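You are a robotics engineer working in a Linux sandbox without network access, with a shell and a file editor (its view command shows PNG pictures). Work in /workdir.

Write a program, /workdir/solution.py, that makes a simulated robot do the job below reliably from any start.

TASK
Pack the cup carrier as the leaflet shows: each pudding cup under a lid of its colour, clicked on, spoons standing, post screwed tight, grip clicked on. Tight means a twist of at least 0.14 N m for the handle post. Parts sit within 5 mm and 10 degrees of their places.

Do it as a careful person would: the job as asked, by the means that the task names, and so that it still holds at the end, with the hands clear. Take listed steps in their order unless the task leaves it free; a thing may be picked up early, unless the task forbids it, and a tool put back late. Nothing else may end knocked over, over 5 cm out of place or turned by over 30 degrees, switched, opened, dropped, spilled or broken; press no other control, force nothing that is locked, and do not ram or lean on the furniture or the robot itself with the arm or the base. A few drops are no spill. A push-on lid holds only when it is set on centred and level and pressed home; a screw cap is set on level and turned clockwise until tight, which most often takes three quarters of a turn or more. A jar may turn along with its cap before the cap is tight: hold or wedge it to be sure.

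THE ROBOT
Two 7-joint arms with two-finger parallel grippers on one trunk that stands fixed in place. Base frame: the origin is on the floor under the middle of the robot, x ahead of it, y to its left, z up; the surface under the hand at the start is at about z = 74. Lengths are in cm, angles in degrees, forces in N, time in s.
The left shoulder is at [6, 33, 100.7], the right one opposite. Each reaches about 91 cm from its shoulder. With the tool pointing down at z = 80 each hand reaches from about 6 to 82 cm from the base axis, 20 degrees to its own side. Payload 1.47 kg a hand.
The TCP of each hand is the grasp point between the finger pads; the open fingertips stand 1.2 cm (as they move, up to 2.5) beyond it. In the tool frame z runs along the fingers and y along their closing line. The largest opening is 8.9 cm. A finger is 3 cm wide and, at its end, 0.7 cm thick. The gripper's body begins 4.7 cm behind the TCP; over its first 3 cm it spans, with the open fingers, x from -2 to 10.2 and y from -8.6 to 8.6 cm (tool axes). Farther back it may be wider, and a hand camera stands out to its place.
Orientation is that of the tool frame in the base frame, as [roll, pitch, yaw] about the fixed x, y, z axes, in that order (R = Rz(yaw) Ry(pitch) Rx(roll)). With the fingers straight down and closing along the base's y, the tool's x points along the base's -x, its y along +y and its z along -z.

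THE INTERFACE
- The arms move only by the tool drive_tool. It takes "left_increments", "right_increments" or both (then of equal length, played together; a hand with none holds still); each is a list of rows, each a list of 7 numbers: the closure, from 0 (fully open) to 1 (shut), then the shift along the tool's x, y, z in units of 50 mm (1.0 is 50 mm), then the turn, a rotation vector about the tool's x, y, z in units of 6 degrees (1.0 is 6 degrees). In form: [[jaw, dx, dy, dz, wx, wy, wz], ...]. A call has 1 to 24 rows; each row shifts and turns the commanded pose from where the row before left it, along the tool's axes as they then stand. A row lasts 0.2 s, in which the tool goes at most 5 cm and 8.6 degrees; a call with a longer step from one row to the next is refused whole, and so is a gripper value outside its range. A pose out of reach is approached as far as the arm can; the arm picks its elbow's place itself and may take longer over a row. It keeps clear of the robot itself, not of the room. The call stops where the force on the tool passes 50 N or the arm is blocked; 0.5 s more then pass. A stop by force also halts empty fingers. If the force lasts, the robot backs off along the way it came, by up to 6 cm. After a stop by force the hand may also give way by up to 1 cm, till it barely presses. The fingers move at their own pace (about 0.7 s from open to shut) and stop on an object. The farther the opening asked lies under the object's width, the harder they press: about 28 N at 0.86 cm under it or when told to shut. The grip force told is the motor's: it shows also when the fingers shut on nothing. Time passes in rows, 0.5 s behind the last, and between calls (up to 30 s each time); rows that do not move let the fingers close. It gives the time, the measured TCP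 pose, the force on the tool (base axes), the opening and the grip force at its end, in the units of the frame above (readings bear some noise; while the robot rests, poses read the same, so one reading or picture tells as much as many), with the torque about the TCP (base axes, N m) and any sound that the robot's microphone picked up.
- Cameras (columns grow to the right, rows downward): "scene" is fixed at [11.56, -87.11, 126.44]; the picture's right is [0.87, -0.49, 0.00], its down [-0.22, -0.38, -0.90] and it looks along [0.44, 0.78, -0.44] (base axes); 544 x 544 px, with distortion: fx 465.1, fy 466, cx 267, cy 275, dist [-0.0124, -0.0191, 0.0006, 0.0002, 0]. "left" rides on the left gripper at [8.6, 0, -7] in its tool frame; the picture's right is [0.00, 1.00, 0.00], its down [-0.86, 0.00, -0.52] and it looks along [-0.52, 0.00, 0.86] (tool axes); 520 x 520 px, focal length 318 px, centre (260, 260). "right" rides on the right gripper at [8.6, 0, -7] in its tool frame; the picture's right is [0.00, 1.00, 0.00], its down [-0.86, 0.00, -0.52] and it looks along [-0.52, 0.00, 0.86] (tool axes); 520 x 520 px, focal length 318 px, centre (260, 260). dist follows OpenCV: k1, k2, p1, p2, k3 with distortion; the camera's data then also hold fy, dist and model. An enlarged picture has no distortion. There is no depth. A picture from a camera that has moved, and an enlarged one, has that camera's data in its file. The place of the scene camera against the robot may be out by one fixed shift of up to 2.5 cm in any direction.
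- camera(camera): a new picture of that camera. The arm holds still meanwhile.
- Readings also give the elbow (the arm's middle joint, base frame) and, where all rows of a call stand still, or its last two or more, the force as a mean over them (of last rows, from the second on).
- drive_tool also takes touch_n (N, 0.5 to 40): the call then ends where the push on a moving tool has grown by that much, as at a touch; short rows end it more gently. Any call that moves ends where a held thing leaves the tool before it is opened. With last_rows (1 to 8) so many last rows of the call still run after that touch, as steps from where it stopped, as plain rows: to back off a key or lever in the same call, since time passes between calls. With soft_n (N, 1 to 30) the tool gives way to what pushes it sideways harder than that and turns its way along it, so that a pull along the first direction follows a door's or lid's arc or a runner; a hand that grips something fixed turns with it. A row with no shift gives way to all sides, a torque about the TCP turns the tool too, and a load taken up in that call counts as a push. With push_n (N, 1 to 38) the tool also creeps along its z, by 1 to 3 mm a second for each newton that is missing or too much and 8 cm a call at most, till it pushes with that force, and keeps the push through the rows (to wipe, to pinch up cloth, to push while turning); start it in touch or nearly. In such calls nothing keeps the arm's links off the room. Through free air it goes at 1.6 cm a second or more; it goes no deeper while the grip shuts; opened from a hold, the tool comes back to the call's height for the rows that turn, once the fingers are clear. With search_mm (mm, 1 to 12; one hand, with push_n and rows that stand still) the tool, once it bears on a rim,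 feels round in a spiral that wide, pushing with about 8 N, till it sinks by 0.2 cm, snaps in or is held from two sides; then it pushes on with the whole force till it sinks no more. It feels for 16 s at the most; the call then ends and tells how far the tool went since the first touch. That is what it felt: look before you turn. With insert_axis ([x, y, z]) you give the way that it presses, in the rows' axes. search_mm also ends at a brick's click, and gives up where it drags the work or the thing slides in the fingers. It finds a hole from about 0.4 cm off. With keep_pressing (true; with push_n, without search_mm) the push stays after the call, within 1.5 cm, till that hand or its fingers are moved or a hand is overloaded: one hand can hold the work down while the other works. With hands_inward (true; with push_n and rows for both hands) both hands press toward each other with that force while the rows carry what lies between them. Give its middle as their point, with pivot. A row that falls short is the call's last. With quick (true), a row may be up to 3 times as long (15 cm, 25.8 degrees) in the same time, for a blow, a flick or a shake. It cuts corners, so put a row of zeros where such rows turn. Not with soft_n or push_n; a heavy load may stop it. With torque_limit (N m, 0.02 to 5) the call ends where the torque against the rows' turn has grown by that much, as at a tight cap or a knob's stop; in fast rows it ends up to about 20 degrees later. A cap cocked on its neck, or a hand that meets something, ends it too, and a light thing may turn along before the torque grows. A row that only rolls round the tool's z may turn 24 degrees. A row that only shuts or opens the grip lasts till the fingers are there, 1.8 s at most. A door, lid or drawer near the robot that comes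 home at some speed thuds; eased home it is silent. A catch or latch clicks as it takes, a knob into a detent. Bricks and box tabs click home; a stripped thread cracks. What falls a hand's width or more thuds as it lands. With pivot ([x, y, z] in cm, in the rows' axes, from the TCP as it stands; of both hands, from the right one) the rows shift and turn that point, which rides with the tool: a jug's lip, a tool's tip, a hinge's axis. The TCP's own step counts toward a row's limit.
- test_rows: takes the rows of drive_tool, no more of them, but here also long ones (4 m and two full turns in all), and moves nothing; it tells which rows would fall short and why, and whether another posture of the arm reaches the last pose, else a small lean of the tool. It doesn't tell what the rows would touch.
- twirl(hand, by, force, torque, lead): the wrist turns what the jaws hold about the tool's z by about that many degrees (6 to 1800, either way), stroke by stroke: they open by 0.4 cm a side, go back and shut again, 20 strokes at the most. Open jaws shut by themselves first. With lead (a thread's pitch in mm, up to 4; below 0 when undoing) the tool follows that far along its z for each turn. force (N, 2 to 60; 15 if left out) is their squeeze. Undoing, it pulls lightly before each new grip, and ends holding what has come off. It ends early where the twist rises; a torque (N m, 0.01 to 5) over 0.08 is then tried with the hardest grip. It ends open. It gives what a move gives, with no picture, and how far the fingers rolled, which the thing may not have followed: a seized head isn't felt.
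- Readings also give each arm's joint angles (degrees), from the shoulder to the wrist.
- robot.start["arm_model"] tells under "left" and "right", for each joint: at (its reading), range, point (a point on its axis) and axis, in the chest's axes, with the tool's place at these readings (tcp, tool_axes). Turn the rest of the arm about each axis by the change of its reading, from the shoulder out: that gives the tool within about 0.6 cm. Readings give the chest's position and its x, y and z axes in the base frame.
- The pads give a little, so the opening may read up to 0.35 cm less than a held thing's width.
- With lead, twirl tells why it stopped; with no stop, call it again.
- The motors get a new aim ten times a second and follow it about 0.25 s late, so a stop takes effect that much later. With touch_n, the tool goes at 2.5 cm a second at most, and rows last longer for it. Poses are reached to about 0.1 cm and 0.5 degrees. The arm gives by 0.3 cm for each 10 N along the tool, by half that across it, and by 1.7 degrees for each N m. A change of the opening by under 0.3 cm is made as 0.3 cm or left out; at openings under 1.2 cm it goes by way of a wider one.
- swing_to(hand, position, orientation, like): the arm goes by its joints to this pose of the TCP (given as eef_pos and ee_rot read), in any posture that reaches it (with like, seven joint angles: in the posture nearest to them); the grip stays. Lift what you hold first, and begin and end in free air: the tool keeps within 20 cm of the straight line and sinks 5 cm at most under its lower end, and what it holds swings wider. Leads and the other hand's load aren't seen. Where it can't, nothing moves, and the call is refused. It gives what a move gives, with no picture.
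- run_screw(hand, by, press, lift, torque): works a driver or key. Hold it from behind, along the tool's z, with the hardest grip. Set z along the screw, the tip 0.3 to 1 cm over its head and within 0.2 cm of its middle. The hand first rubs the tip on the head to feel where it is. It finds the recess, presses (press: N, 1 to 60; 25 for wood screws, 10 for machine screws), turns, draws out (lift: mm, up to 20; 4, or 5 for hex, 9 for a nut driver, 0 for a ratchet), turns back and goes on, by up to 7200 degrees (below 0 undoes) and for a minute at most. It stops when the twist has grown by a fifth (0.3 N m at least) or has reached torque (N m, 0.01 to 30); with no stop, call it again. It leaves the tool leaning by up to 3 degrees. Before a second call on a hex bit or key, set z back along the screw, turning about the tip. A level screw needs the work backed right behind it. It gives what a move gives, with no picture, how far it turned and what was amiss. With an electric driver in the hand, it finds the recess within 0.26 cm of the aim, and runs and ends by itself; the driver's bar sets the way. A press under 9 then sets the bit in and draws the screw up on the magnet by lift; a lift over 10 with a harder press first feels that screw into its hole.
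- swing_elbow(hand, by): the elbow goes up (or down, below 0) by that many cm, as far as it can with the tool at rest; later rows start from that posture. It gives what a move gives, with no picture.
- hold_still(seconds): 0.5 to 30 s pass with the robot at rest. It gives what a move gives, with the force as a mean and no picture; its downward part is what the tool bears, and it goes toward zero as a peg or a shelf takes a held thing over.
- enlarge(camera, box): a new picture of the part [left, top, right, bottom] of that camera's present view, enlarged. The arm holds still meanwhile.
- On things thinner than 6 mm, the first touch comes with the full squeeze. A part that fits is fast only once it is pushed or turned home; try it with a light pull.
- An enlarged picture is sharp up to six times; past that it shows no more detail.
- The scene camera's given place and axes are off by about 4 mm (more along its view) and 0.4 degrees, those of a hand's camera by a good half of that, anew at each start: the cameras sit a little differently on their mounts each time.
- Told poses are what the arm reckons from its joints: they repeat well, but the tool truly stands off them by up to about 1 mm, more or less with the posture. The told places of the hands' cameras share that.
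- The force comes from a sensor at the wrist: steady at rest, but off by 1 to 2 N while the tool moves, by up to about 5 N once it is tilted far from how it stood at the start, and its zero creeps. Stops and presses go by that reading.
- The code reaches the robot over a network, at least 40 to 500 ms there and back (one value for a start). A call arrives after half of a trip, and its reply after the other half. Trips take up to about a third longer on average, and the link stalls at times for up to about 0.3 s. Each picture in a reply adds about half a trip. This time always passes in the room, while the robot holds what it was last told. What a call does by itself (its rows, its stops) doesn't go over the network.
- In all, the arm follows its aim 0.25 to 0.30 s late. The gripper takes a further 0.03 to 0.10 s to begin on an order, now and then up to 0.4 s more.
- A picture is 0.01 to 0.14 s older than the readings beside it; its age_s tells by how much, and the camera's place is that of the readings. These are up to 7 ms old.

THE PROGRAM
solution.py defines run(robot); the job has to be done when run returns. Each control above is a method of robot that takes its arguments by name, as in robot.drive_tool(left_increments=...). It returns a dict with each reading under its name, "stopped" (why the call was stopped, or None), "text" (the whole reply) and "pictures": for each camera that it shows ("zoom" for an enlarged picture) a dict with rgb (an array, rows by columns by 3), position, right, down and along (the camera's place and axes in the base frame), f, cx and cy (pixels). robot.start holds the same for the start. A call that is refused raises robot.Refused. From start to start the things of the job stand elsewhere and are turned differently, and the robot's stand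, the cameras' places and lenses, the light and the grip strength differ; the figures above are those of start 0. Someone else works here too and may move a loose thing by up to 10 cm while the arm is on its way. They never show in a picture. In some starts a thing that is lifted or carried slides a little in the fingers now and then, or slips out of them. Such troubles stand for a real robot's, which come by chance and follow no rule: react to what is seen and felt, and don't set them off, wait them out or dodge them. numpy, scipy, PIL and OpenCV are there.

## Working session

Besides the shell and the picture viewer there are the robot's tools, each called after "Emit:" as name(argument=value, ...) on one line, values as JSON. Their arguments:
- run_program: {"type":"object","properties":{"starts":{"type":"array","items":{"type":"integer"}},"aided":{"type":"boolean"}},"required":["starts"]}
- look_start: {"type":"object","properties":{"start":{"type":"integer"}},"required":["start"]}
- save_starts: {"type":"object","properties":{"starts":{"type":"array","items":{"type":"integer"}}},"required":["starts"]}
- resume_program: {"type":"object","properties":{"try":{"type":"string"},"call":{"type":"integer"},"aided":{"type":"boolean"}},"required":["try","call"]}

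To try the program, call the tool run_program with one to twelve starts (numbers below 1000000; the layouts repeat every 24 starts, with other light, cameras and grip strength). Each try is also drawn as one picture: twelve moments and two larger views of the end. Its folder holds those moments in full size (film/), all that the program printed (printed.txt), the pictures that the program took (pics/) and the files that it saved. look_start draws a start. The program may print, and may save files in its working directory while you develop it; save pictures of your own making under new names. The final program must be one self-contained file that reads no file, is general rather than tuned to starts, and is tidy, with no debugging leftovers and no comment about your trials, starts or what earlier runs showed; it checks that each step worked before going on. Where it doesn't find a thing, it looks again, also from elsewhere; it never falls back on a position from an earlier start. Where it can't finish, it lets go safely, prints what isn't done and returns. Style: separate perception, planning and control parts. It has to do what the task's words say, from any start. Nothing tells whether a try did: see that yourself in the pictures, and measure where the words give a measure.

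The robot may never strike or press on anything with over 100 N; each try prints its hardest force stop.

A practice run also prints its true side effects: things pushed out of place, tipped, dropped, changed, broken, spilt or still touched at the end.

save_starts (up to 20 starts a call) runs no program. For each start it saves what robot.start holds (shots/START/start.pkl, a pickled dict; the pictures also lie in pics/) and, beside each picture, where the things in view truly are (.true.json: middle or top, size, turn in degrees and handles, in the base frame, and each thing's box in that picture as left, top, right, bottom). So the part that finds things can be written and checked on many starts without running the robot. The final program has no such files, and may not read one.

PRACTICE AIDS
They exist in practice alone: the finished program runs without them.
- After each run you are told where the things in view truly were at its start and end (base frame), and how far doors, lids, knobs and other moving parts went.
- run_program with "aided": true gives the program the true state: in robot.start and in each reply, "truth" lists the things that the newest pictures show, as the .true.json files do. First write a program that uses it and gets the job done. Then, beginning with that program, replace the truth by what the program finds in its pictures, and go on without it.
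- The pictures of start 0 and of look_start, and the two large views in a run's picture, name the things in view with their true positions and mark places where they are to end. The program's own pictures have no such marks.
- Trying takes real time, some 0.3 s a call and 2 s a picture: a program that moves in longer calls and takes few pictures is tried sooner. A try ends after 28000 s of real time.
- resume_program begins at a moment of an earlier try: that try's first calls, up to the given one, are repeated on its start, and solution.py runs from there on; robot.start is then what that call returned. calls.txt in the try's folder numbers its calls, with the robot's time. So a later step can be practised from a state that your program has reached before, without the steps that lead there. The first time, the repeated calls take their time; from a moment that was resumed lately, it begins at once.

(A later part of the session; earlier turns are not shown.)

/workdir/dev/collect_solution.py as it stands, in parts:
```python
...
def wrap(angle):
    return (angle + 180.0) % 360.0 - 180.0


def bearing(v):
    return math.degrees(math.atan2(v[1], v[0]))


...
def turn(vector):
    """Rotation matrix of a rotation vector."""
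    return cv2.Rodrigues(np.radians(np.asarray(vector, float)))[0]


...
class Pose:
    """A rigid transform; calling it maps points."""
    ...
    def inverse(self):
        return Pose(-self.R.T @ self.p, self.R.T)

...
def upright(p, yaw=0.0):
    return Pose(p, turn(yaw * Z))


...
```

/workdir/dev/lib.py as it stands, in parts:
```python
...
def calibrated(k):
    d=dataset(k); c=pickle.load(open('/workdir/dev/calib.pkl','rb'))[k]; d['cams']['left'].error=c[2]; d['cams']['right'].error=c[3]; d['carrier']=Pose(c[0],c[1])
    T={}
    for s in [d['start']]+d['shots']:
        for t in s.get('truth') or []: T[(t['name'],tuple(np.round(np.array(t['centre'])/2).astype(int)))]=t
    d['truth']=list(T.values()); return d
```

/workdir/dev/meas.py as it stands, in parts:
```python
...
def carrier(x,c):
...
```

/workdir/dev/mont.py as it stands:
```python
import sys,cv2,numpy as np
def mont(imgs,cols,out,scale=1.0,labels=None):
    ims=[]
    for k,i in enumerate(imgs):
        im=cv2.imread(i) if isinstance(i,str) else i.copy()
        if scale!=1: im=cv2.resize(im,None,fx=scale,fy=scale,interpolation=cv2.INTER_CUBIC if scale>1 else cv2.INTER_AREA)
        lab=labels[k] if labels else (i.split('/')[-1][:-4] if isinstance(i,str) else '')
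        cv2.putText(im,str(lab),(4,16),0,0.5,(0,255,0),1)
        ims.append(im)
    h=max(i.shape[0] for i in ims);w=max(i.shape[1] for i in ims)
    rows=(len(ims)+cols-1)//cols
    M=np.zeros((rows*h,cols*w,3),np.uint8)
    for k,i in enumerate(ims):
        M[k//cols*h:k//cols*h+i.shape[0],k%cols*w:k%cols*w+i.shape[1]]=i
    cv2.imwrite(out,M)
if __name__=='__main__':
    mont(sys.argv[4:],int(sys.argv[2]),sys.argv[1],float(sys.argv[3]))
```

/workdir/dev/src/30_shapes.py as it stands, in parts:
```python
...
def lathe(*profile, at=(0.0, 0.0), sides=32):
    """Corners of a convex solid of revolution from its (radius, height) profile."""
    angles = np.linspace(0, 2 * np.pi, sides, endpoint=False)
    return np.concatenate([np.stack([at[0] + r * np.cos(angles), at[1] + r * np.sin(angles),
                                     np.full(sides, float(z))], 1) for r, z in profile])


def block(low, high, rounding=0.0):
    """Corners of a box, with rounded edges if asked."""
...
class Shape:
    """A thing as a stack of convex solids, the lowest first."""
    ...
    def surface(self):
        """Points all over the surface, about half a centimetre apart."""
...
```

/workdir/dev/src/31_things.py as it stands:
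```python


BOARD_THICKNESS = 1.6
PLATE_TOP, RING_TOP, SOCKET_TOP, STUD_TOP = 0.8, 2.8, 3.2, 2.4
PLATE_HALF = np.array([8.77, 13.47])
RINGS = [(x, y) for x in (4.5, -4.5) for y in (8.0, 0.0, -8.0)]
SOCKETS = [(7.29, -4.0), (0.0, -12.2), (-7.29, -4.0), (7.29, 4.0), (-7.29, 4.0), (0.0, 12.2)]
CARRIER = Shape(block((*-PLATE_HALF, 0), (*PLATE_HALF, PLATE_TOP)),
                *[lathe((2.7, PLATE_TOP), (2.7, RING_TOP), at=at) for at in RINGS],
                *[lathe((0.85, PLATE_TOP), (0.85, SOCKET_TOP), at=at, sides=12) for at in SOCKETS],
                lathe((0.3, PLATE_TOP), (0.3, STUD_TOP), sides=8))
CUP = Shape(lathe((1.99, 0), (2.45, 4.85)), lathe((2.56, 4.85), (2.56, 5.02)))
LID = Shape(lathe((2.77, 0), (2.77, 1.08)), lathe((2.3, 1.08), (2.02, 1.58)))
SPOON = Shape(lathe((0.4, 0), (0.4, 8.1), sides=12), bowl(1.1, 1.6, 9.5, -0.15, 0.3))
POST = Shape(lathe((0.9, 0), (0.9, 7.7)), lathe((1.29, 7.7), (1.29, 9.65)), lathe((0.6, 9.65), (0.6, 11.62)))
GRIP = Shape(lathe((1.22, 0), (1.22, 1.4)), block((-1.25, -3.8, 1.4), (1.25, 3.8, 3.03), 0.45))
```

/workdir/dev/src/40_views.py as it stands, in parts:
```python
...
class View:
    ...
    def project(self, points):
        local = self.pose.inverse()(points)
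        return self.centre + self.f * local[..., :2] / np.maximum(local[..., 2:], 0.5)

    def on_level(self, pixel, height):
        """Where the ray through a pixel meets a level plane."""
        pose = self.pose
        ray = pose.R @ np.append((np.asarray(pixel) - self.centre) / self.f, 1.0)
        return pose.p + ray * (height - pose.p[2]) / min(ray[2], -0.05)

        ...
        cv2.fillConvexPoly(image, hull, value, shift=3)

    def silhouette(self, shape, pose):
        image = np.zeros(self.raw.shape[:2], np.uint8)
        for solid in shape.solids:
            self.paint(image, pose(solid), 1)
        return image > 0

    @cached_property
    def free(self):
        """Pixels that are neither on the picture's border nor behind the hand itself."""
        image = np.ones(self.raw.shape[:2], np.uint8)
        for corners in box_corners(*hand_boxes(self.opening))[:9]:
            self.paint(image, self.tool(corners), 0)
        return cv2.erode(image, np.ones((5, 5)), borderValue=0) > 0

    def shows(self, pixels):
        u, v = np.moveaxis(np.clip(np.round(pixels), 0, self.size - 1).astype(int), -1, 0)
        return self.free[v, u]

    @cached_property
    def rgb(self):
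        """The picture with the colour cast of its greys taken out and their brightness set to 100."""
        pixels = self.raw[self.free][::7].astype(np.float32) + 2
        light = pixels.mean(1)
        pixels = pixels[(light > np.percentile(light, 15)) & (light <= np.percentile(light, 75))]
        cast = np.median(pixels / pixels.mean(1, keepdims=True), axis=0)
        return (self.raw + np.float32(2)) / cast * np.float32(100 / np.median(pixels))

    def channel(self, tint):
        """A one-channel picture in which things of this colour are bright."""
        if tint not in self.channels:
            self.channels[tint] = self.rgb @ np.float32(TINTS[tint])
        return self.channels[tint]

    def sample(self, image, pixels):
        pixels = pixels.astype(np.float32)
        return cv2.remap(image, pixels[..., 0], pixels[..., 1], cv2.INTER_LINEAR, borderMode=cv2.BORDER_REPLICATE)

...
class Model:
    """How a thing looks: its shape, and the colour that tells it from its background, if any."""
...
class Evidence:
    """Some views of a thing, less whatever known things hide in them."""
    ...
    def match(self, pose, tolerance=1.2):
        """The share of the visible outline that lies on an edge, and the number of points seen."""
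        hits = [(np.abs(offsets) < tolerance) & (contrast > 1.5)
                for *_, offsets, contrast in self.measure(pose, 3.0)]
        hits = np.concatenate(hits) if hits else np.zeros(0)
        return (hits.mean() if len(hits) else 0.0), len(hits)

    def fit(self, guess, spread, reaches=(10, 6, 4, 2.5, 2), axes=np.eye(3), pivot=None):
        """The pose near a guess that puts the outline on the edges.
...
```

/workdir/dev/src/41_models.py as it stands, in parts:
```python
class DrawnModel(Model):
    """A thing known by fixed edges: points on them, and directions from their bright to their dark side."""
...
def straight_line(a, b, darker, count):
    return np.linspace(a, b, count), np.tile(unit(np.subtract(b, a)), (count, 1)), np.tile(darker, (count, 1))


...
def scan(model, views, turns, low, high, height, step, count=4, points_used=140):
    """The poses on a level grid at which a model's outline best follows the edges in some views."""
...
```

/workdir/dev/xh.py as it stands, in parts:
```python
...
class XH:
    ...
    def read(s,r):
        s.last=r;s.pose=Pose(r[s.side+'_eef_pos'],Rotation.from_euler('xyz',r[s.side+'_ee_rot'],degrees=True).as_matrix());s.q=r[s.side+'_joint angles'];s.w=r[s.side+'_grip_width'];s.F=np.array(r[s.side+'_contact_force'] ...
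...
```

View /workdir/view/a.png

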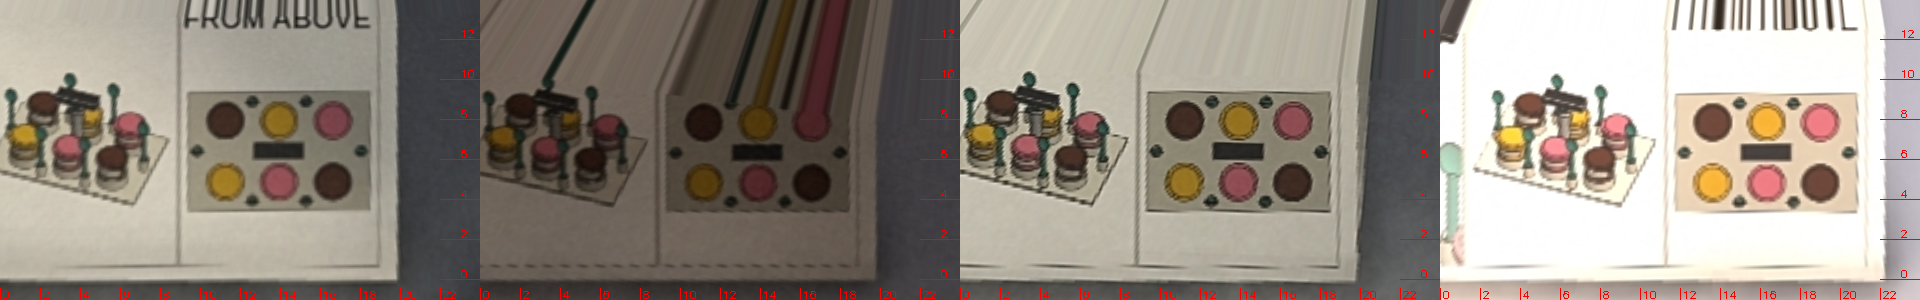

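```bash
cd /workdir/dev; cat >> src/31_things.py <<'E'
HOLDER = Shape(lathe((0.85, 0), (0.85, 2.4), sides=12))  # where a spoon or the post stands at first
LEAFLET = Shape(block((0.0, -21.0, 0.0), (0.5, 21.0, 29.7)))
LEAFLET_LEAN, LEAFLET_FOOT = 29.5, 0.5
LEAFLET_DISCS = [(0.0, y, z) for z in (7.9, 4.85) for y in (-12.4, -15.1, -17.8)]  # in the order of RINGS

# A kind of part: its shape, how it may rest besides standing, and the turns that leave it the same.
Kind = namedtuple("Kind", "name shape rests turns")
ANY_TURN = tuple(range(0, 360, 15))
CUPS = Kind("cup", CUP, [turn(84 * Y)], (0,))
LIDS = Kind("lid", LID, [turn(22 * Y), turn(180 * Y)], ANY_TURN)
SPOONS = Kind("spoon", SPOON, [turn(90 * Y), turn(90 * Y) @ turn(180 * Z)], (0,))
POSTS = Kind("post", POST, [turn(87 * Y)], ANY_TURN)
GRIPS = Kind("grip", GRIP, [turn(90 * Y), turn(180 * Y)], (0, 180))
FLAVOURS = ("pink", "yellow", "brown")
KINDS_OF_COLOUR = {**{colour: (CUPS, LIDS) for colour in FLAVOURS}, "teal": (SPOONS,), "black": (GRIPS,)}
E
python - <<'E'
s=open('src/40_views.py').read()
s=s.replace('''    def sample(self, image, pixels):''','''    @cached_property
    def masks(self):
        """For each colour of part, the pixels that have it."""
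        red, green, blue = np.moveaxis(cv2.GaussianBlur(self.rgb, (0, 0), 0.8), 2, 0)
        light = (red + green + blue) / 3
        a, b = (red - green) / light, ((red + green) / 2 - blue) / light
        hue, depth = np.degrees(np.arctan2(b, a)), np.hypot(a, b)
        around = cv2.medianBlur(np.clip(light, 0, 255).astype(np.uint8), 91)
        masks = {"pink": (hue > -10) & (hue <= 31) & (depth > 0.17) & (light > 45),
                 "brown": (hue > 31) & (hue <= 55) & (depth > 0.28) & (light < 125),
                 "yellow": (hue > 58) & (hue <= 112) & (depth > 0.29),
                 "teal": (np.abs(wrap(hue - 199)) < 20) & (depth > 0.25),
                 "black": (light < 0.7 * around) & (light < 85) & (depth < 0.25)}
        return {colour: mask & self.free for colour, mask in masks.items()}

    def sample(self, image, pixels):''')
open('src/40_views.py','w').write(s)
E
cat > src/50_scene.py <<'E'
# ======================================================================================
# Perception: the scene
# ======================================================================================


class Part:
    """One of the things to be packed."""

    def __init__(self, kind, colour, pose):
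        self.kind, self.colour, self.pose = kind, colour, pose
        self.shape, self.model = kind.shape, Model(kind.shape, colour)
        self.standing = False  # upright on something level
        self.label_votes = np.zeros(72)
        self.seat = None  # its pose in the carrier's frame, once it is packed

    def __str__(self):
        return f"{self.colour} {self.kind.name}" if self.colour in FLAVOURS else self.kind.name

    @property
    def middle(self):
        return self.pose(self.shape.middle)


class Scene:
    """All that is known of the table."""

    def __init__(self, carrier):
        self.carrier = self.board = carrier
        self.board_low, self.board_high = np.append(-PLATE_HALF, -BOARD_THICKNESS), np.append(PLATE_HALF, 0.0)
        self.leaflet = None
        self.pattern = None
        self.holders, self.rack = [], []
        self.parts = []

    @property
    def board_level(self):
        return self.board.p[2]

    @property
    def table_level(self):
        return self.board.p[2] - BOARD_THICKNESS

    def move_carrier(self, pose):
        self.carrier = pose
        for part in self.parts:
            if part.seat is not None:
                part.pose = pose @ part.seat

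    def things(self, but=None):
        """Every known thing but one, as (shape, pose)."""
        things = [(CARRIER, self.carrier)] + [(HOLDER, pose) for pose in self.holders]
        things += [(LEAFLET, self.leaflet)] if self.leaflet else []
        return things + [(part.shape, part.pose) for part in self.parts if part is not but]

    def inside_board(self, point):
        """How far inside the board's outline a point lies."""
        local = self.board.inverse()(point)
        return min((local - self.board_low)[:2].min(), (self.board_high - local)[:2].min())

    def floor(self, part):
        """The height at which a part would stand where it is."""
        local = self.carrier.inverse()(part.pose.p)[:2]
        if (np.abs(local) < PLATE_HALF).all():
            return self.board_level + PLATE_TOP
        return self.board_level if self.inside_board(part.pose.p) > -1.5 else self.table_level


def find_carrier(views, level):
    """The carrier's pose from views straight down, or None."""
    spots = np.array([view.on_level(view.centre, level) for view in views])
    evidence, found = Evidence(CARRIER_MODEL, views), []
    for guess in scan(CARRIER_MODEL, views, [turn(yaw * Z) for yaw in range(-28, 29, 4)],
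                      spots.min(0) - 16, spots.max(0) + 16, level, 0.6, 2):
        pose = evidence.fit(guess, (1, 1, 1.5, 0, 0, 3), (5, 4, 3, 2))
        share, count = evidence.match(pose, 2.0)
        if share > 0.5 and count > 250:
            found.append((share, pose))
    return max(found, key=lambda pair: pair[0])[1] if found else None


def track_carrier(scene, views, held=None):
    """The carrier's pose as these views show it, or None if it is not about where it was."""
    evidence = Evidence(CARRIER_MODEL, views, scene.things()[1:])
    pose = evidence.fit(scene.carrier, (0.3, 0.3, 0.05, 0, 0, 1.0), (8, 5, 3, 2, 2))
    share, count = evidence.match(pose, 1.5)
    return pose if share > 0.45 and count > 50 else None


def find_board(scene, views):
    """Sets the board's extent: on each side, the first long straight edge outside the carrier."""
    for axis, side in itertools.product((0, 1), (1, -1)):
        offsets = np.arange(PLATE_HALF[axis] + 1.5, (26.0, 56.0)[axis], 0.08)
        grid = np.zeros((len(offsets), 120, 3))
        grid[..., axis] = side * offsets[:, None]
        grid[..., 1 - axis] = np.linspace(-1, 1, 120) * (30.0, 12.0)[axis]
        slopes, counts = np.zeros((2, len(offsets), 120))
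        for view in views:
            pixels = view.project(scene.board(grid))
            light = np.log(view.sample(view.channel("white"), pixels))
            slopes += np.abs(gaussian_filter1d(light, 1.5, axis=0, order=1)) * view.shows(pixels)
            counts += view.shows(pixels)
        strength = np.percentile(slopes / np.maximum(counts, 1), 35, axis=1)
        strength /= np.median(strength[strength > 0])
        peaks = (strength >= maximum_filter(strength, 13)) & (strength >= min(2.8, strength.max()))
        (scene.board_high if side > 0 else scene.board_low)[axis] = side * offsets[peaks.argmax()]


def find_leaflet(scene, views):
    """The leaflet's pose, or None."""
    half = LEAFLET.corners[:, 1].max() * Y
    model = DrawnModel(LEAFLET, [straight_line(0.97 * half, -0.97 * half, -Z, 50),
                                 straight_line(half + Z, half + 12 * Z, Y, 30),
                                 straight_line(Z - half, 12 * Z - half, -Y, 30)])
    turns = [turn(yaw * Z) @ turn(LEAFLET_LEAN * Y) for yaw in range(-20, 21, 2)]
    evidence, centre = Evidence(model, views), scene.carrier.p
    poses = [evidence.fit(guess, (1.5, 1.5, 0.3, 0, 1.0, 3), (8, 5, 3, 2), pivot=guess.p)
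             for guess in scan(model, views, turns, centre + (13, -22, 0), centre + (29, 22, 0),
                               scene.table_level + LEAFLET_FOOT, 0.8, 3)]
    best = max(poses, key=lambda pose: evidence.match(pose, 1.5)[0])
    return best if evidence.match(best, 1.5)[0] > 0.55 else None


def read_pattern(scene, views):
    """The colour for each ring as the leaflet's view from above shows it, or None."""
    pattern, patch = [], lathe((0.3, 0), (0.55, 0), sides=12)[:, ::-1]
    for disc in LEAFLET_DISCS:
        votes = dict.fromkeys(FLAVOURS, 0)
        for view in views:
            pixels = view.project(scene.leaflet(disc + patch))
            if view.shows(pixels).all():
                red, green, blue = np.median(view.sample(view.rgb, pixels[None])[0], axis=0)
                hue = bearing((red - green, (red + green) / 2 - blue))
                if red > 1.2 * blue:
                    votes["pink" if hue < 33 else "brown" if hue < 57 else "yellow"] += 1
        pattern.append(max(votes, key=votes.get) if any(votes.values()) else None)
    return pattern if all(pattern) else None


def colour_share(part, views, others=()):
    """How much of the part's place in these views has its colour."""
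    inside = total = 0
    for view in views:
        shown = view.silhouette(part.shape, part.pose) & view.free
        if others and shown.any():
            shown &= view.depth(others) > np.linalg.norm(part.middle - view.pose.p)
        inside, total = inside + (shown & view.masks[part.colour]).sum(), total + shown.sum()
    return inside / max(total, 1)


def settle(scene, part, evidence):
    """Stands a part exactly upright on its floor if the views allow that."""
    floor, part.standing = scene.floor(part), False
    if part.pose.tilt < 9 and abs(part.pose.p[2] - floor) < 0.9:
        guess = upright((*part.middle[:2], floor), part.pose.yaw)
        spin = 10 if part.kind in (SPOONS, GRIPS) else 0
        lean = 2.0 if part.kind is SPOONS else 0
        pose = evidence.fit(guess, (0.5, 0.5, 0, lean, lean, spin), (5, 3, 2, 2))
        if evidence.match(pose, 1.5)[0] > evidence.match(part.pose, 1.5)[0] - 0.12:
            part.pose, part.standing = pose, True


def explain_blob(scene, colour, view, pixel, views):
    """The part that best accounts for a patch of colour, with the share of its outline that was found."""
    heights = scene.table_level + np.arange(0.4, 13.0, 0.6)
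    places = np.array([view.on_level(pixel, height) for height in heights])
    masks = [cv2.GaussianBlur(other.masks[colour].astype(np.float32), (0, 0), 1.5) for other in views]
    others, best = scene.things(), (0.0, None)
    for kind in KINDS_OF_COLOUR[colour]:
        points = kind.shape.surface[::max(1, len(kind.shape.surface) // 70)]
        anchor = kind.shape.surface.mean(0)
        evidence = Evidence(Model(kind.shape, colour), views, others)
        for rest in [np.eye(3)] + kind.rests:
            round_about = abs(rest[2, 2]) > 0.99 and kind in (CUPS, LIDS)
            turns = np.array([turn(yaw * Z) @ rest for yaw in range(0, 360, 360 if round_about else 12)])
            cloud = places[:, None, None] + (points - anchor) @ turns.transpose(0, 2, 1)
            lowest = cloud[..., 2].min(2)
            cloud, cover, seen = cloud.reshape(-1, len(points), 3), 0.0, 0.0
            for other, mask in zip(views, masks):
                pixels = other.project(cloud)
                cover, seen = cover + other.sample(mask, pixels).mean(1), seen + other.shows(pixels).mean(1)
            score = (cover / (seen + 0.2)).reshape(lowest.shape) - (lowest < scene.table_level - 0.5)
            level, yaw = np.unravel_index(score.argmax(), score.shape)
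            if score.max() < 0.3:
                continue
            spin = 20 if kind in (SPOONS, GRIPS) else 0
            guess = Pose(places[level] - turns[yaw] @ anchor, turns[yaw])
            part = Part(kind, colour, evidence.fit(guess, (1, 1, 1, 10, 10, spin), (8, 6, 4, 3, 2), guess.R))
            settle(scene, part, evidence)
            share, count = evidence.match(part.pose, 1.3)
            share *= min(1.0, count / 50) * min(1.0, colour_share(part, views, others) / 0.6)
            share += 0.06 * part.standing - 0.1 * (part.pose.tilt > 120)
            if share > best[0] and kind.shape.lowest(part.pose) > scene.table_level - 0.7:
                best = (share, part)
    return best


def find_parts(scene, views):
    """Adds to the scene the coloured parts that these views show and that it doesn't hold yet."""
    known = [np.zeros(view.free.shape, bool) for view in views]

    def account_for(shape, pose):
        for image, view in zip(known, views):
            image |= cv2.dilate(view.silhouette(shape, pose).astype(np.uint8), np.ones((5, 5))) > 0

    for thing in scene.things()[1:]:
        account_for(*thing)
    for colour, kinds in KINDS_OF_COLOUR.items():
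        tried = [~view.masks[colour] for view in views]
        while True:
            blobs = []
            for i, view in enumerate(views):
                _, labels, stats, centres = cv2.connectedComponentsWithStats((~tried[i] & ~known[i]).astype(np.uint8))
                for label in np.flatnonzero(stats[1:, cv2.CC_STAT_AREA] > 60) + 1:
                    spot = view.on_level(centres[label], scene.board_level + 2)
                    area = stats[label, cv2.CC_STAT_AREA] * ((view.pose.p[2] - spot[2]) / view.f) ** 2
                    if (1.2 if colour == "teal" else 7.0) < area < 80 and scene.inside_board(spot) > -18:
                        off_centre = np.linalg.norm(centres[label] - view.centre) / view.f
                        blobs.append((off_centre - min(area, 15) / 15, i, labels == label, centres[label]))
            if not blobs:
                break
            _, i, blob, pixel = min(blobs, key=lambda item: item[0])
            tried[i] |= blob
            share, part = explain_blob(scene, colour, views[i], pixel, views)
            if share > 0.6 and not any(overlap(part, other) for other in scene.parts):
                scene.parts.append(part)
                account_for(part.shape, part.pose)
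                if part.kind is CUPS:
                    read_label(scene, part, views)


def overlap(a, b):
    return np.linalg.norm(a.middle - b.middle) < (3.5 if a.kind is b.kind is CUPS else 1.5)


def find_post(scene, views):
    """The post, standing or else lying, or None."""
    model = Model(POST, None)
    evidence = Evidence(model, views, scene.things())
    corners = scene.board(np.array([scene.board_low, scene.board_high]))
    lying = [turn(yaw * Z) @ POSTS.rests[0] for yaw in range(0, 360, 12)]
    for turns, lift, step, spread in (([np.eye(3)], 0.0, 0.3, (0.5, 0.5, 0, 0, 0, 0)),
                                      (lying, 0.9, 0.5, (0.7, 0.7, 0.7, 4, 4, 6))):
        guesses = scan(model, views, turns, corners[0], corners[1], scene.board_level + lift, step, 6, 90)
        poses = [evidence.fit(guess, spread, (4, 3, 2, 2)) for guess in guesses]
        shares = [share * min(1.0, count / 120) for share, count in (evidence.match(pose, 1.0) for pose in poses)]
        if max(shares) > 0.45:
            post = Part(POSTS, None, poses[np.argmax(shares)])
            post.standing = not lift
            return post
    return None


def read_label(scene, cup, views):
    """Gathers where round a cup's wall its white label is; turns the cup's frame so that it is the front."""
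    count, others = len(cup.label_votes), scene.things(but=cup)
    wall = cup.pose(lathe((2.24, 2.55), (2.28, 2.95), (2.32, 3.35), sides=count)).reshape(3, count, 3)
    outward = lathe((1.0, -0.1), sides=count) @ cup.pose.R.T
    for view in views:
        sight = view.pose.p - wall
        distance = np.linalg.norm(sight, axis=2)
        facing = (sight * outward).sum(2) / distance
        pixels = view.project(wall)
        shown = view.shows(pixels) & (facing > 0.15) & (view.sample(view.depth(others), pixels) > distance)
        if not shown.any():
            continue
        tint = view.sample(view.channel(cup.colour), pixels) / view.sample(view.rgb, pixels).mean(2)
        pale = np.clip((0.3 - tint) / 0.15, -1, 1)
        cup.label_votes += (pale * shown * np.minimum(facing, 0.6) * np.minimum(1.0, 25 / distance)).mean(0)
    shift = int(label_scores(cup).argmax()) - count // 2
    cup.pose = cup.pose @ upright((0, 0, 0), shift * 360 / count)
    cup.label_votes = np.roll(cup.label_votes, -shift)


def label_scores(cup):
    """For each direction round a cup, how well a label there agrees with what was seen."""
    return sum(np.roll(cup.label_votes, k) for k in range(-LABEL_HALF_WIDTH, LABEL_HALF_WIDTH + 1))


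def label_is_sure(cup):
    scores = label_scores(cup)
    far = np.abs(np.arange(len(scores)) - len(scores) // 2) > 1
    return scores.max() > scores[far].max() + 0.1
E
echo 'LABEL_HALF_WIDTH = 10  # in steps of five degrees' >> src/31_things.py
cat > t4.py <<'E'
from lib import *
def survey(k):
    d=calibrated(k); V=d['views']; S=[V[i] for i in (0,1,2,6,7,8)]; sc=Scene(d['carrier']); T=[time.time()]
    find_board(sc,S); sc.leaflet=find_leaflet(sc,S); sc.pattern=read_pattern(sc,S); T.append(time.time())
    find_parts(sc,S); T.append(time.time()); post=find_post(sc,S); T.append(time.time())
    if post: sc.parts.append(post)
    return d,sc,S,np.diff(T)
if __name__=='__main__':
  ims=[]
  for k in map(int,sys.argv[1:]):
    d,sc,S,T=survey(k); from collections import Counter
    print(k,sc.board_low[:2],sc.board_high[:2],''.join(c[0] for c in sc.pattern or []),dict(Counter(p.kind.name for p in sc.parts)),T.round(1))
    errs=[];lab=[]
    for t in d['truth']:
        c=[p for p in sc.parts if p.kind.name==t['name'].split()[-1] and p.colour==t['name'].split()[0]]
        p=min(c,key=lambda p:np.linalg.norm(p.middle-t['centre'])) if c else None
        e=np.linalg.norm(p.middle-t['centre']) if p else 99; errs.append(e)
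        if e>.35 or abs(p.pose.tilt-t['tilt'])>4: print('    BAD',t['name'],t['centre'],t['tilt'],p and (p.middle,round(p.pose.tilt),p.standing))
        if p and p.kind is CUPS and t['tilt']<3: lab.append('%d%s'%(wrap(p.pose.yaw-t['yaw']),'' if label_is_sure(p) else '?'))
    print('    err med %.2f'%np.median(errs),'labels',*lab,'|',*['%s %s t%d'%(p,(p.middle-sc.carrier.p).round(1),p.pose.tilt) for p in sc.parts if p.kind in (POSTS,GRIPS)])
E
python t4.py 0 1 2 3 4 5 6 7 8 10 12 13
```

```text
0 [-17.39 -39.85] [15.31 15.13] bypypb {'cup': 5, 'lid': 6, 'spoon': 3, 'grip': 1, 'post': 1} [ 1.3 10.9  0.9]
    BAD teal sundae spoon [70.0, 29.0, 81.1] 0 (array([69.98, 16.1 , 83.56]), 1, False)
    BAD teal sundae spoon [70.0, 24.7, 81.1] 0 (array([69.98, 16.1 , 83.56]), 1, False)
    BAD teal sundae spoon [70.0, 20.4, 81.1] 0 (array([69.98, 16.1 , 83.56]), 1, False)
    BAD brown pudding cup [74.9, 30.6, 78.1] 0 (array([44.05, 18.17, 78.2 ]), 1, False)
    BAD teal sundae spoon [70.0, 16.1, 81.1] 0 (array([69.98, 16.1 , 83.56]), 1, False)
    BAD teal sundae spoon [70.0, 11.8, 81.1] 0 (array([69.99, 11.67, 83.48]), 1, False)
    BAD pink pudding cup [45.0, -4.3, 78.1] 0 (array([44.47, -4.16, 78.2 ]), 14, False)
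    BAD teal sundae spoon [70.0, 7.5, 81.1] 0 (array([69.97,  7.39, 83.57]), 1, False)
    BAD pink cup lid [44.4, -35.7, 76.4] 0 (array([ 44.41, -35.7 ,  76.62]), 9, False)
    err med 0.39 labels 41? 80 50? -49? 79 92? | grip [16.7  1.3 -0. ] t22 post [  9.  -20.    5.8] t0
1 [-17.47 -39.93] [15.39 39.93] bypypb {'lid': 6, 'cup': 6, 'spoon': 5, 'grip': 1, 'post': 1} [1.4 9.7 1.5]
    BAD yellow pudding cup [57.3, 23.6, 78.1] 0 (array([57.43, 23.85, 79.79]), 10, False)
    BAD teal sundae spoon [75.0, 34.0, 81.1] 0 (array([74.85, 33.75, 83.43]), 3, False)
    BAD teal sundae spoon [75.0, 25.4, 81.1] 0 (array([74.85, 29.65, 81.15]), 2, True)
    BAD teal sundae spoon [75.0, 21.1, 81.1] 0 (array([74.86, 21.02, 83.52]), 1, False)
    BAD teal sundae spoon [75.0, 16.8, 81.1] 0 (array([74.8 , 16.74, 83.49]), 1, False)
    BAD pink pudding cup [50.0, 7.8, 78.1] 0 (array([50.58,  7.95, 81.36]), 24, False)
    BAD teal sundae spoon [75.0, 12.5, 81.1] 0 (array([74.84, 12.54, 83.54]), 1, False)
    BAD brown cup lid [63.5, -38.9, 76.4] 0 (array([ 63.37, -38.9 ,  76.32]), 10, False)
    err med 0.16 labels 89 82 36 59? -146? | grip [  6.  -30.2   1.5] t0 post [  9.  -20.    5.8] t0
2 [-17.39 -39.85] [15.31 39.93] bypypb {'cup': 6, 'lid': 6, 'spoon': 5, 'grip': 1, 'post': 1} [1.6 7.2 1.3]
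    BAD teal sundae spoon [70.0, 39.0, 81.1] 0 (array([69.99, 39.09, 83.47]), 1, False)
    BAD teal sundae spoon [70.0, 34.7, 81.1] 0 (array([69.97, 34.73, 83.35]), 1, False)
    BAD teal sundae spoon [70.0, 30.4, 81.1] 0 (array([69.97, 34.73, 83.35]), 1, False)
    BAD teal sundae spoon [70.0, 26.1, 81.1] 0 (array([70.01, 26.13, 83.46]), 1, False)
    BAD teal sundae spoon [70.0, 21.8, 81.1] 0 (array([70.  , 21.83, 83.43]), 1, False)
    BAD teal sundae spoon [70.0, 17.5, 81.1] 0 (array([70.02, 17.56, 83.51]), 0, False)
    err med 0.11 labels 17? 82? 75 85? 79 83 | grip [  9.  -38.8   1.5] t0 post [  9.  -20.    5.8] t0
3 [-17.39 -39.85] [15.31 15.13] bypypb {'lid': 6, 'cup': 5, 'spoon': 4, 'grip': 1, 'post': 1} [1.4 9.7 1.1]
    BAD yellow pudding cup [54.0, 19.0, 78.1] 0 (array([54.07, 18.89, 78.48]), 3, False)
    BAD teal sundae spoon [75.0, 29.0, 81.1] 0 (array([74.97, 20.41, 81.13]), 2, False)
    BAD teal sundae spoon [75.0, 24.7, 81.1] 0 (array([74.97, 20.41, 81.13]), 2, False)
    BAD brown pudding cup [51.9, 36.6, 76.2] 84 (array([85.21, 21.71, 76.33]), 82, False)
    BAD teal sundae spoon [75.0, 16.1, 81.1] 0 (array([75.02, 16.13, 83.51]), 0, False)
    BAD teal sundae spoon [75.0, 11.8, 81.1] 0 (array([75.01, 11.83, 83.48]), 1, False)
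    BAD teal sundae spoon [75.0, 7.5, 81.1] 0 (array([75.04,  7.53, 83.52]), 0, False)
    BAD brown cup lid [53.0, -43.9, 76.4] 0 (array([ 53.03, -43.89,  76.69]), 12, False)
    err med 0.22 labels 100 78 -25? 79 | grip [  6.8 -26.    2.5] t100 post [  9.  -19.9   5.8] t0
4 [-17.39 -39.85] [15.23 40.01] bypypb {'lid': 6, 'cup': 6, 'spoon': 5, 'grip': 1, 'post': 1} [1.6 8.1 1.4]
    BAD teal sundae spoon [70.0, 24.0, 81.1] 0 (array([69.84, 23.62, 83.28]), 5, False)
    BAD teal sundae spoon [70.0, 19.7, 81.1] 0 (array([69.9 , 19.61, 83.39]), 1, False)
    BAD teal sundae spoon [70.0, 15.4, 81.1] 0 (array([69.9 , 19.61, 83.39]), 1, False)
    BAD teal sundae spoon [70.0, 11.1, 81.1] 0 (array([69.94, 10.96, 83.44]), 1, False)
    BAD teal sundae spoon [70.0, 6.8, 81.1] 0 (array([69.92,  6.64, 83.4 ]), 1, False)
    BAD teal sundae spoon [70.0, 2.5, 81.1] 0 (array([69.92,  2.41, 83.52]), 0, False)
    BAD pink cup lid [47.1, -43.2, 76.4] 0 (array([ 47.05, -43.29,  76.43]), 12, False)
    BAD brown cup lid [44.9, -52.1, 76.2] 14 (array([ 44.73, -52.25,  75.85]), 20, False)
    err med 0.10 labels 150? 98 100 99 43? 79? | grip [  4.4 -42.9  -0.6] t84 post [  9.  -20.    5.8] t0
5 [-17.47 -39.85] [15.31 28.97] bypypb {'cup': 6, 'lid': 6, 'spoon': 4, 'grip': 1, 'post': 1} [1.6 8.6 1.3]
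    BAD teal sundae spoon [70.0, 39.0, 81.1] 0 (array([69.9 , 39.13, 83.56]), 1, False)
    BAD teal sundae spoon [70.0, 34.7, 81.1] 0 (array([69.9 , 39.13, 83.56]), 1, False)
    BAD teal sundae spoon [70.0, 30.4, 81.1] 0 (array([69.93, 26.15, 83.39]), 1, False)
    BAD teal sundae spoon [70.0, 26.1, 81.1] 0 (array([69.93, 26.15, 83.39]), 1, False)
    BAD teal sundae spoon [70.0, 21.8, 81.1] 0 (array([69.96, 21.73, 83.34]), 2, False)
    BAD teal sundae spoon [70.0, 17.5, 81.1] 0 (array([69.94, 17.5 , 83.52]), 1, False)
    BAD brown cup lid [48.9, -17.2, 76.4] 0 (array([ 48.76, -17.1 ,  76.41]), 9, False)
    err med 0.19 labels 92 74 105 98 85 | grip [  4.9 -38.2   1.5] t0 post [  9.  -20.    5.8] t0
6 [-17.47 -39.93] [15.23 39.93] bypypb {'lid': 7, 'cup': 5, 'spoon': 4, 'grip': 1, 'post': 1} [1.6 7.4 1.5]
    BAD teal sundae spoon [75.0, 29.0, 81.1] 0 (array([74.87, 28.77, 83.26]), 4, False)
    BAD pink pudding cup [49.6, 2.2, 78.1] 0 (array([57.11, 13.55, 78.11]), 0, True)
    BAD teal sundae spoon [75.0, 24.7, 81.1] 0 (array([74.87, 28.77, 83.26]), 4, False)
    BAD teal sundae spoon [75.0, 20.4, 81.1] 0 (array([74.92, 16.04, 83.41]), 0, False)
    BAD teal sundae spoon [75.0, 16.1, 81.1] 0 (array([74.92, 16.04, 83.41]), 0, False)
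    BAD teal sundae spoon [75.0, 11.8, 81.1] 0 (array([74.9 , 11.77, 83.36]), 0, False)
    BAD teal sundae spoon [75.0, 7.5, 81.1] 0 (array([74.9 ,  7.48, 83.48]), 0, False)
    BAD brown cup lid [51.2, -25.8, 76.4] 0 (array([ 50.94, -25.73,  76.41]), 12, False)
    err med 0.22 labels 0? 55 23? 100? 81 | grip [ 11.7 -31.5   1.5] t0 post [  9.  -20.    5.8] t0
7 [-17.39 -39.69] [15.39 39.93] bypypb {'lid': 6, 'cup': 6, 'spoon': 4, 'grip': 1, 'post': 1} [1.6 8.9 1.4]
    BAD teal sundae spoon [70.0, 19.0, 81.1] 0 (array([70.17, 18.85, 83.33]), 3, False)
    BAD teal sundae spoon [70.0, 14.7, 81.1] 0 (array([70.17, 18.85, 83.33]), 3, False)
    BAD teal sundae spoon [70.0, 10.4, 81.1] 0 (array([70.12,  5.99, 83.49]), 1, False)
    BAD teal sundae spoon [70.0, 6.1, 81.1] 0 (array([70.12,  5.99, 83.49]), 1, False)
    BAD teal sundae spoon [70.0, 1.8, 81.1] 0 (array([70.08,  1.63, 83.27]), 2, False)
    BAD teal sundae spoon [70.0, -2.5, 81.1] 0 (array([70.07, -2.63, 83.42]), 2, False)
    BAD brown cup lid [47.2, -46.7, 76.4] 0 (array([ 47.21, -46.67,  76.34]), 12, False)
    err med 0.23 labels 103 -2? 100 -21? 80 | grip [ 12.8 -26.5   1.5] t0 post [  9.  -20.1   5.8] t0
8 [-17.47 -39.77] [15.23 39.93] bypypb {'lid': 6, 'cup': 6, 'spoon': 4, 'grip': 1, 'post': 1} [1.6 6.6 1.5]
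    BAD teal sundae spoon [75.0, 29.0, 81.1] 0 (array([74.96, 28.98, 83.73]), 1, False)
    BAD teal sundae spoon [75.0, 24.7, 81.1] 0 (array([74.96, 28.98, 83.73]), 1, False)
    BAD teal sundae spoon [75.0, 20.4, 81.1] 0 (array([74.94, 16.14, 83.57]), 1, False)
    BAD teal sundae spoon [75.0, 16.1, 81.1] 0 (array([74.94, 16.14, 83.57]), 1, False)
    BAD teal sundae spoon [75.0, 11.8, 81.1] 0 (array([74.96, 11.8 , 83.54]), 1, False)
    BAD teal sundae spoon [75.0, 7.5, 81.1] 0 (array([74.96,  7.51, 83.64]), 1, False)
    err med 0.11 labels 84 79 -59 74 100 104 | grip [-11.1 -22.4   1.5] t0 post [  9.  -20.    5.8] t0
10 [-17.31 -39.77] [15.31 39.93] bypypb {'lid': 7, 'cup': 5, 'spoon': 4, 'grip': 1, 'post': 1} [1.6 6.1 1.4]
    BAD teal sundae spoon [75.0, 34.0, 81.1] 0 (array([75.13, 33.9 , 83.14]), 3, False)
    BAD pink pudding cup [49.8, 4.7, 78.1] 0 (array([49.41,  4.95, 78.27]), 14, False)
    BAD teal sundae spoon [75.0, 29.7, 81.1] 0 (array([75.13, 33.9 , 83.14]), 3, False)
    BAD brown pudding cup [51.4, 23.6, 78.1] 0 (array([60.75, 25.48, 78.11]), 0, True)
    BAD teal sundae spoon [75.0, 25.4, 81.1] 0 (array([75.18, 21.1 , 83.33]), 1, False)
    BAD teal sundae spoon [75.0, 21.1, 81.1] 0 (array([75.18, 21.1 , 83.33]), 1, False)
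    BAD teal sundae spoon [75.0, 16.8, 81.1] 0 (array([75.09, 16.87, 83.24]), 1, False)
    BAD teal sundae spoon [75.0, 12.5, 81.1] 0 (array([75.1 , 12.61, 83.28]), 1, False)
    BAD yellow cup lid [52.9, -31.1, 76.4] 0 (array([ 52.93, -30.98,  76.53]), 10, False)
    BAD brown cup lid [62.5, -23.3, 76.4] 0 (array([ 62.49, -23.23,  76.59]), 15, False)
    BAD brown cup lid [73.3, -44.1, 76.0] 27 (array([ 73.45, -44.  ,  75.73]), 32, False)
    err med 0.41 labels 77? 92? 55? 111? 22? | grip [ 18.7 -27.5  -0.2] t84 post [  9.  -20.    5.8] t0
12 [-17.47 -39.93] [15.39 39.93] bypypb {'lid': 6, 'cup': 6, 'spoon': 5, 'grip': 1, 'post': 1} [1.6 8.5 1.4]
    BAD teal sundae spoon [70.0, 39.0, 81.1] 0 (array([69.98, 38.9 , 83.38]), 1, False)
    BAD teal sundae spoon [70.0, 30.4, 81.1] 0 (array([69.94, 34.64, 81.15]), 2, True)
    BAD teal sundae spoon [70.0, 26.1, 81.1] 0 (array([69.98, 26.04, 83.52]), 0, False)
    BAD teal sundae spoon [70.0, 21.8, 81.1] 0 (array([69.91, 21.77, 83.41]), 1, False)
    BAD teal sundae spoon [70.0, 17.5, 81.1] 0 (array([69.96, 17.56, 83.48]), 1, False)
    err med 0.09 labels 80 98 -60 70? 84? | grip [  7.3 -33.9   1.5] t0 post [  9.  -20.    5.8] t0
13 [-17.31 -15.21] [15.55 39.85] bypypb {'lid': 4, 'cup': 5, 'spoon': 4, 'grip': 1, 'post': 1} [ 1.5  7.2 13.4]
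    BAD teal sundae spoon [70.0, 19.0, 81.1] 0 (array([70.09, 18.93, 83.76]), 2, False)
    BAD teal sundae spoon [70.0, 14.7, 81.1] 0 (array([70.09, 18.93, 83.76]), 2, False)
    BAD teal sundae spoon [70.0, 10.4, 81.1] 0 (array([70.03,  5.99, 83.61]), 1, False)
    BAD teal sundae spoon [70.0, 6.1, 81.1] 0 (array([70.03,  5.99, 83.61]), 1, False)
    BAD yellow pudding cup [44.9, -11.5, 78.1] 0 (array([80.92, 21.06, 76.25]), 81, False)
    BAD teal sundae spoon [70.0, 1.8, 81.1] 0 (array([70.  ,  1.66, 83.54]), 1, False)
    BAD teal sundae spoon [70.0, -2.5, 81.1] 0 (array([70.01, -2.59, 83.65]), 1, False)
    BAD brown cup lid [60.6, -54.6, 76.4] 0 None
    BAD brown cup lid [45.1, -51.9, 76.4] 0 None
    err med 2.48 labels -76? 77 -48 165 | grip [ 19.6 -34.   -0.3] t85 post [7.7 1.3 1.3] t82
```

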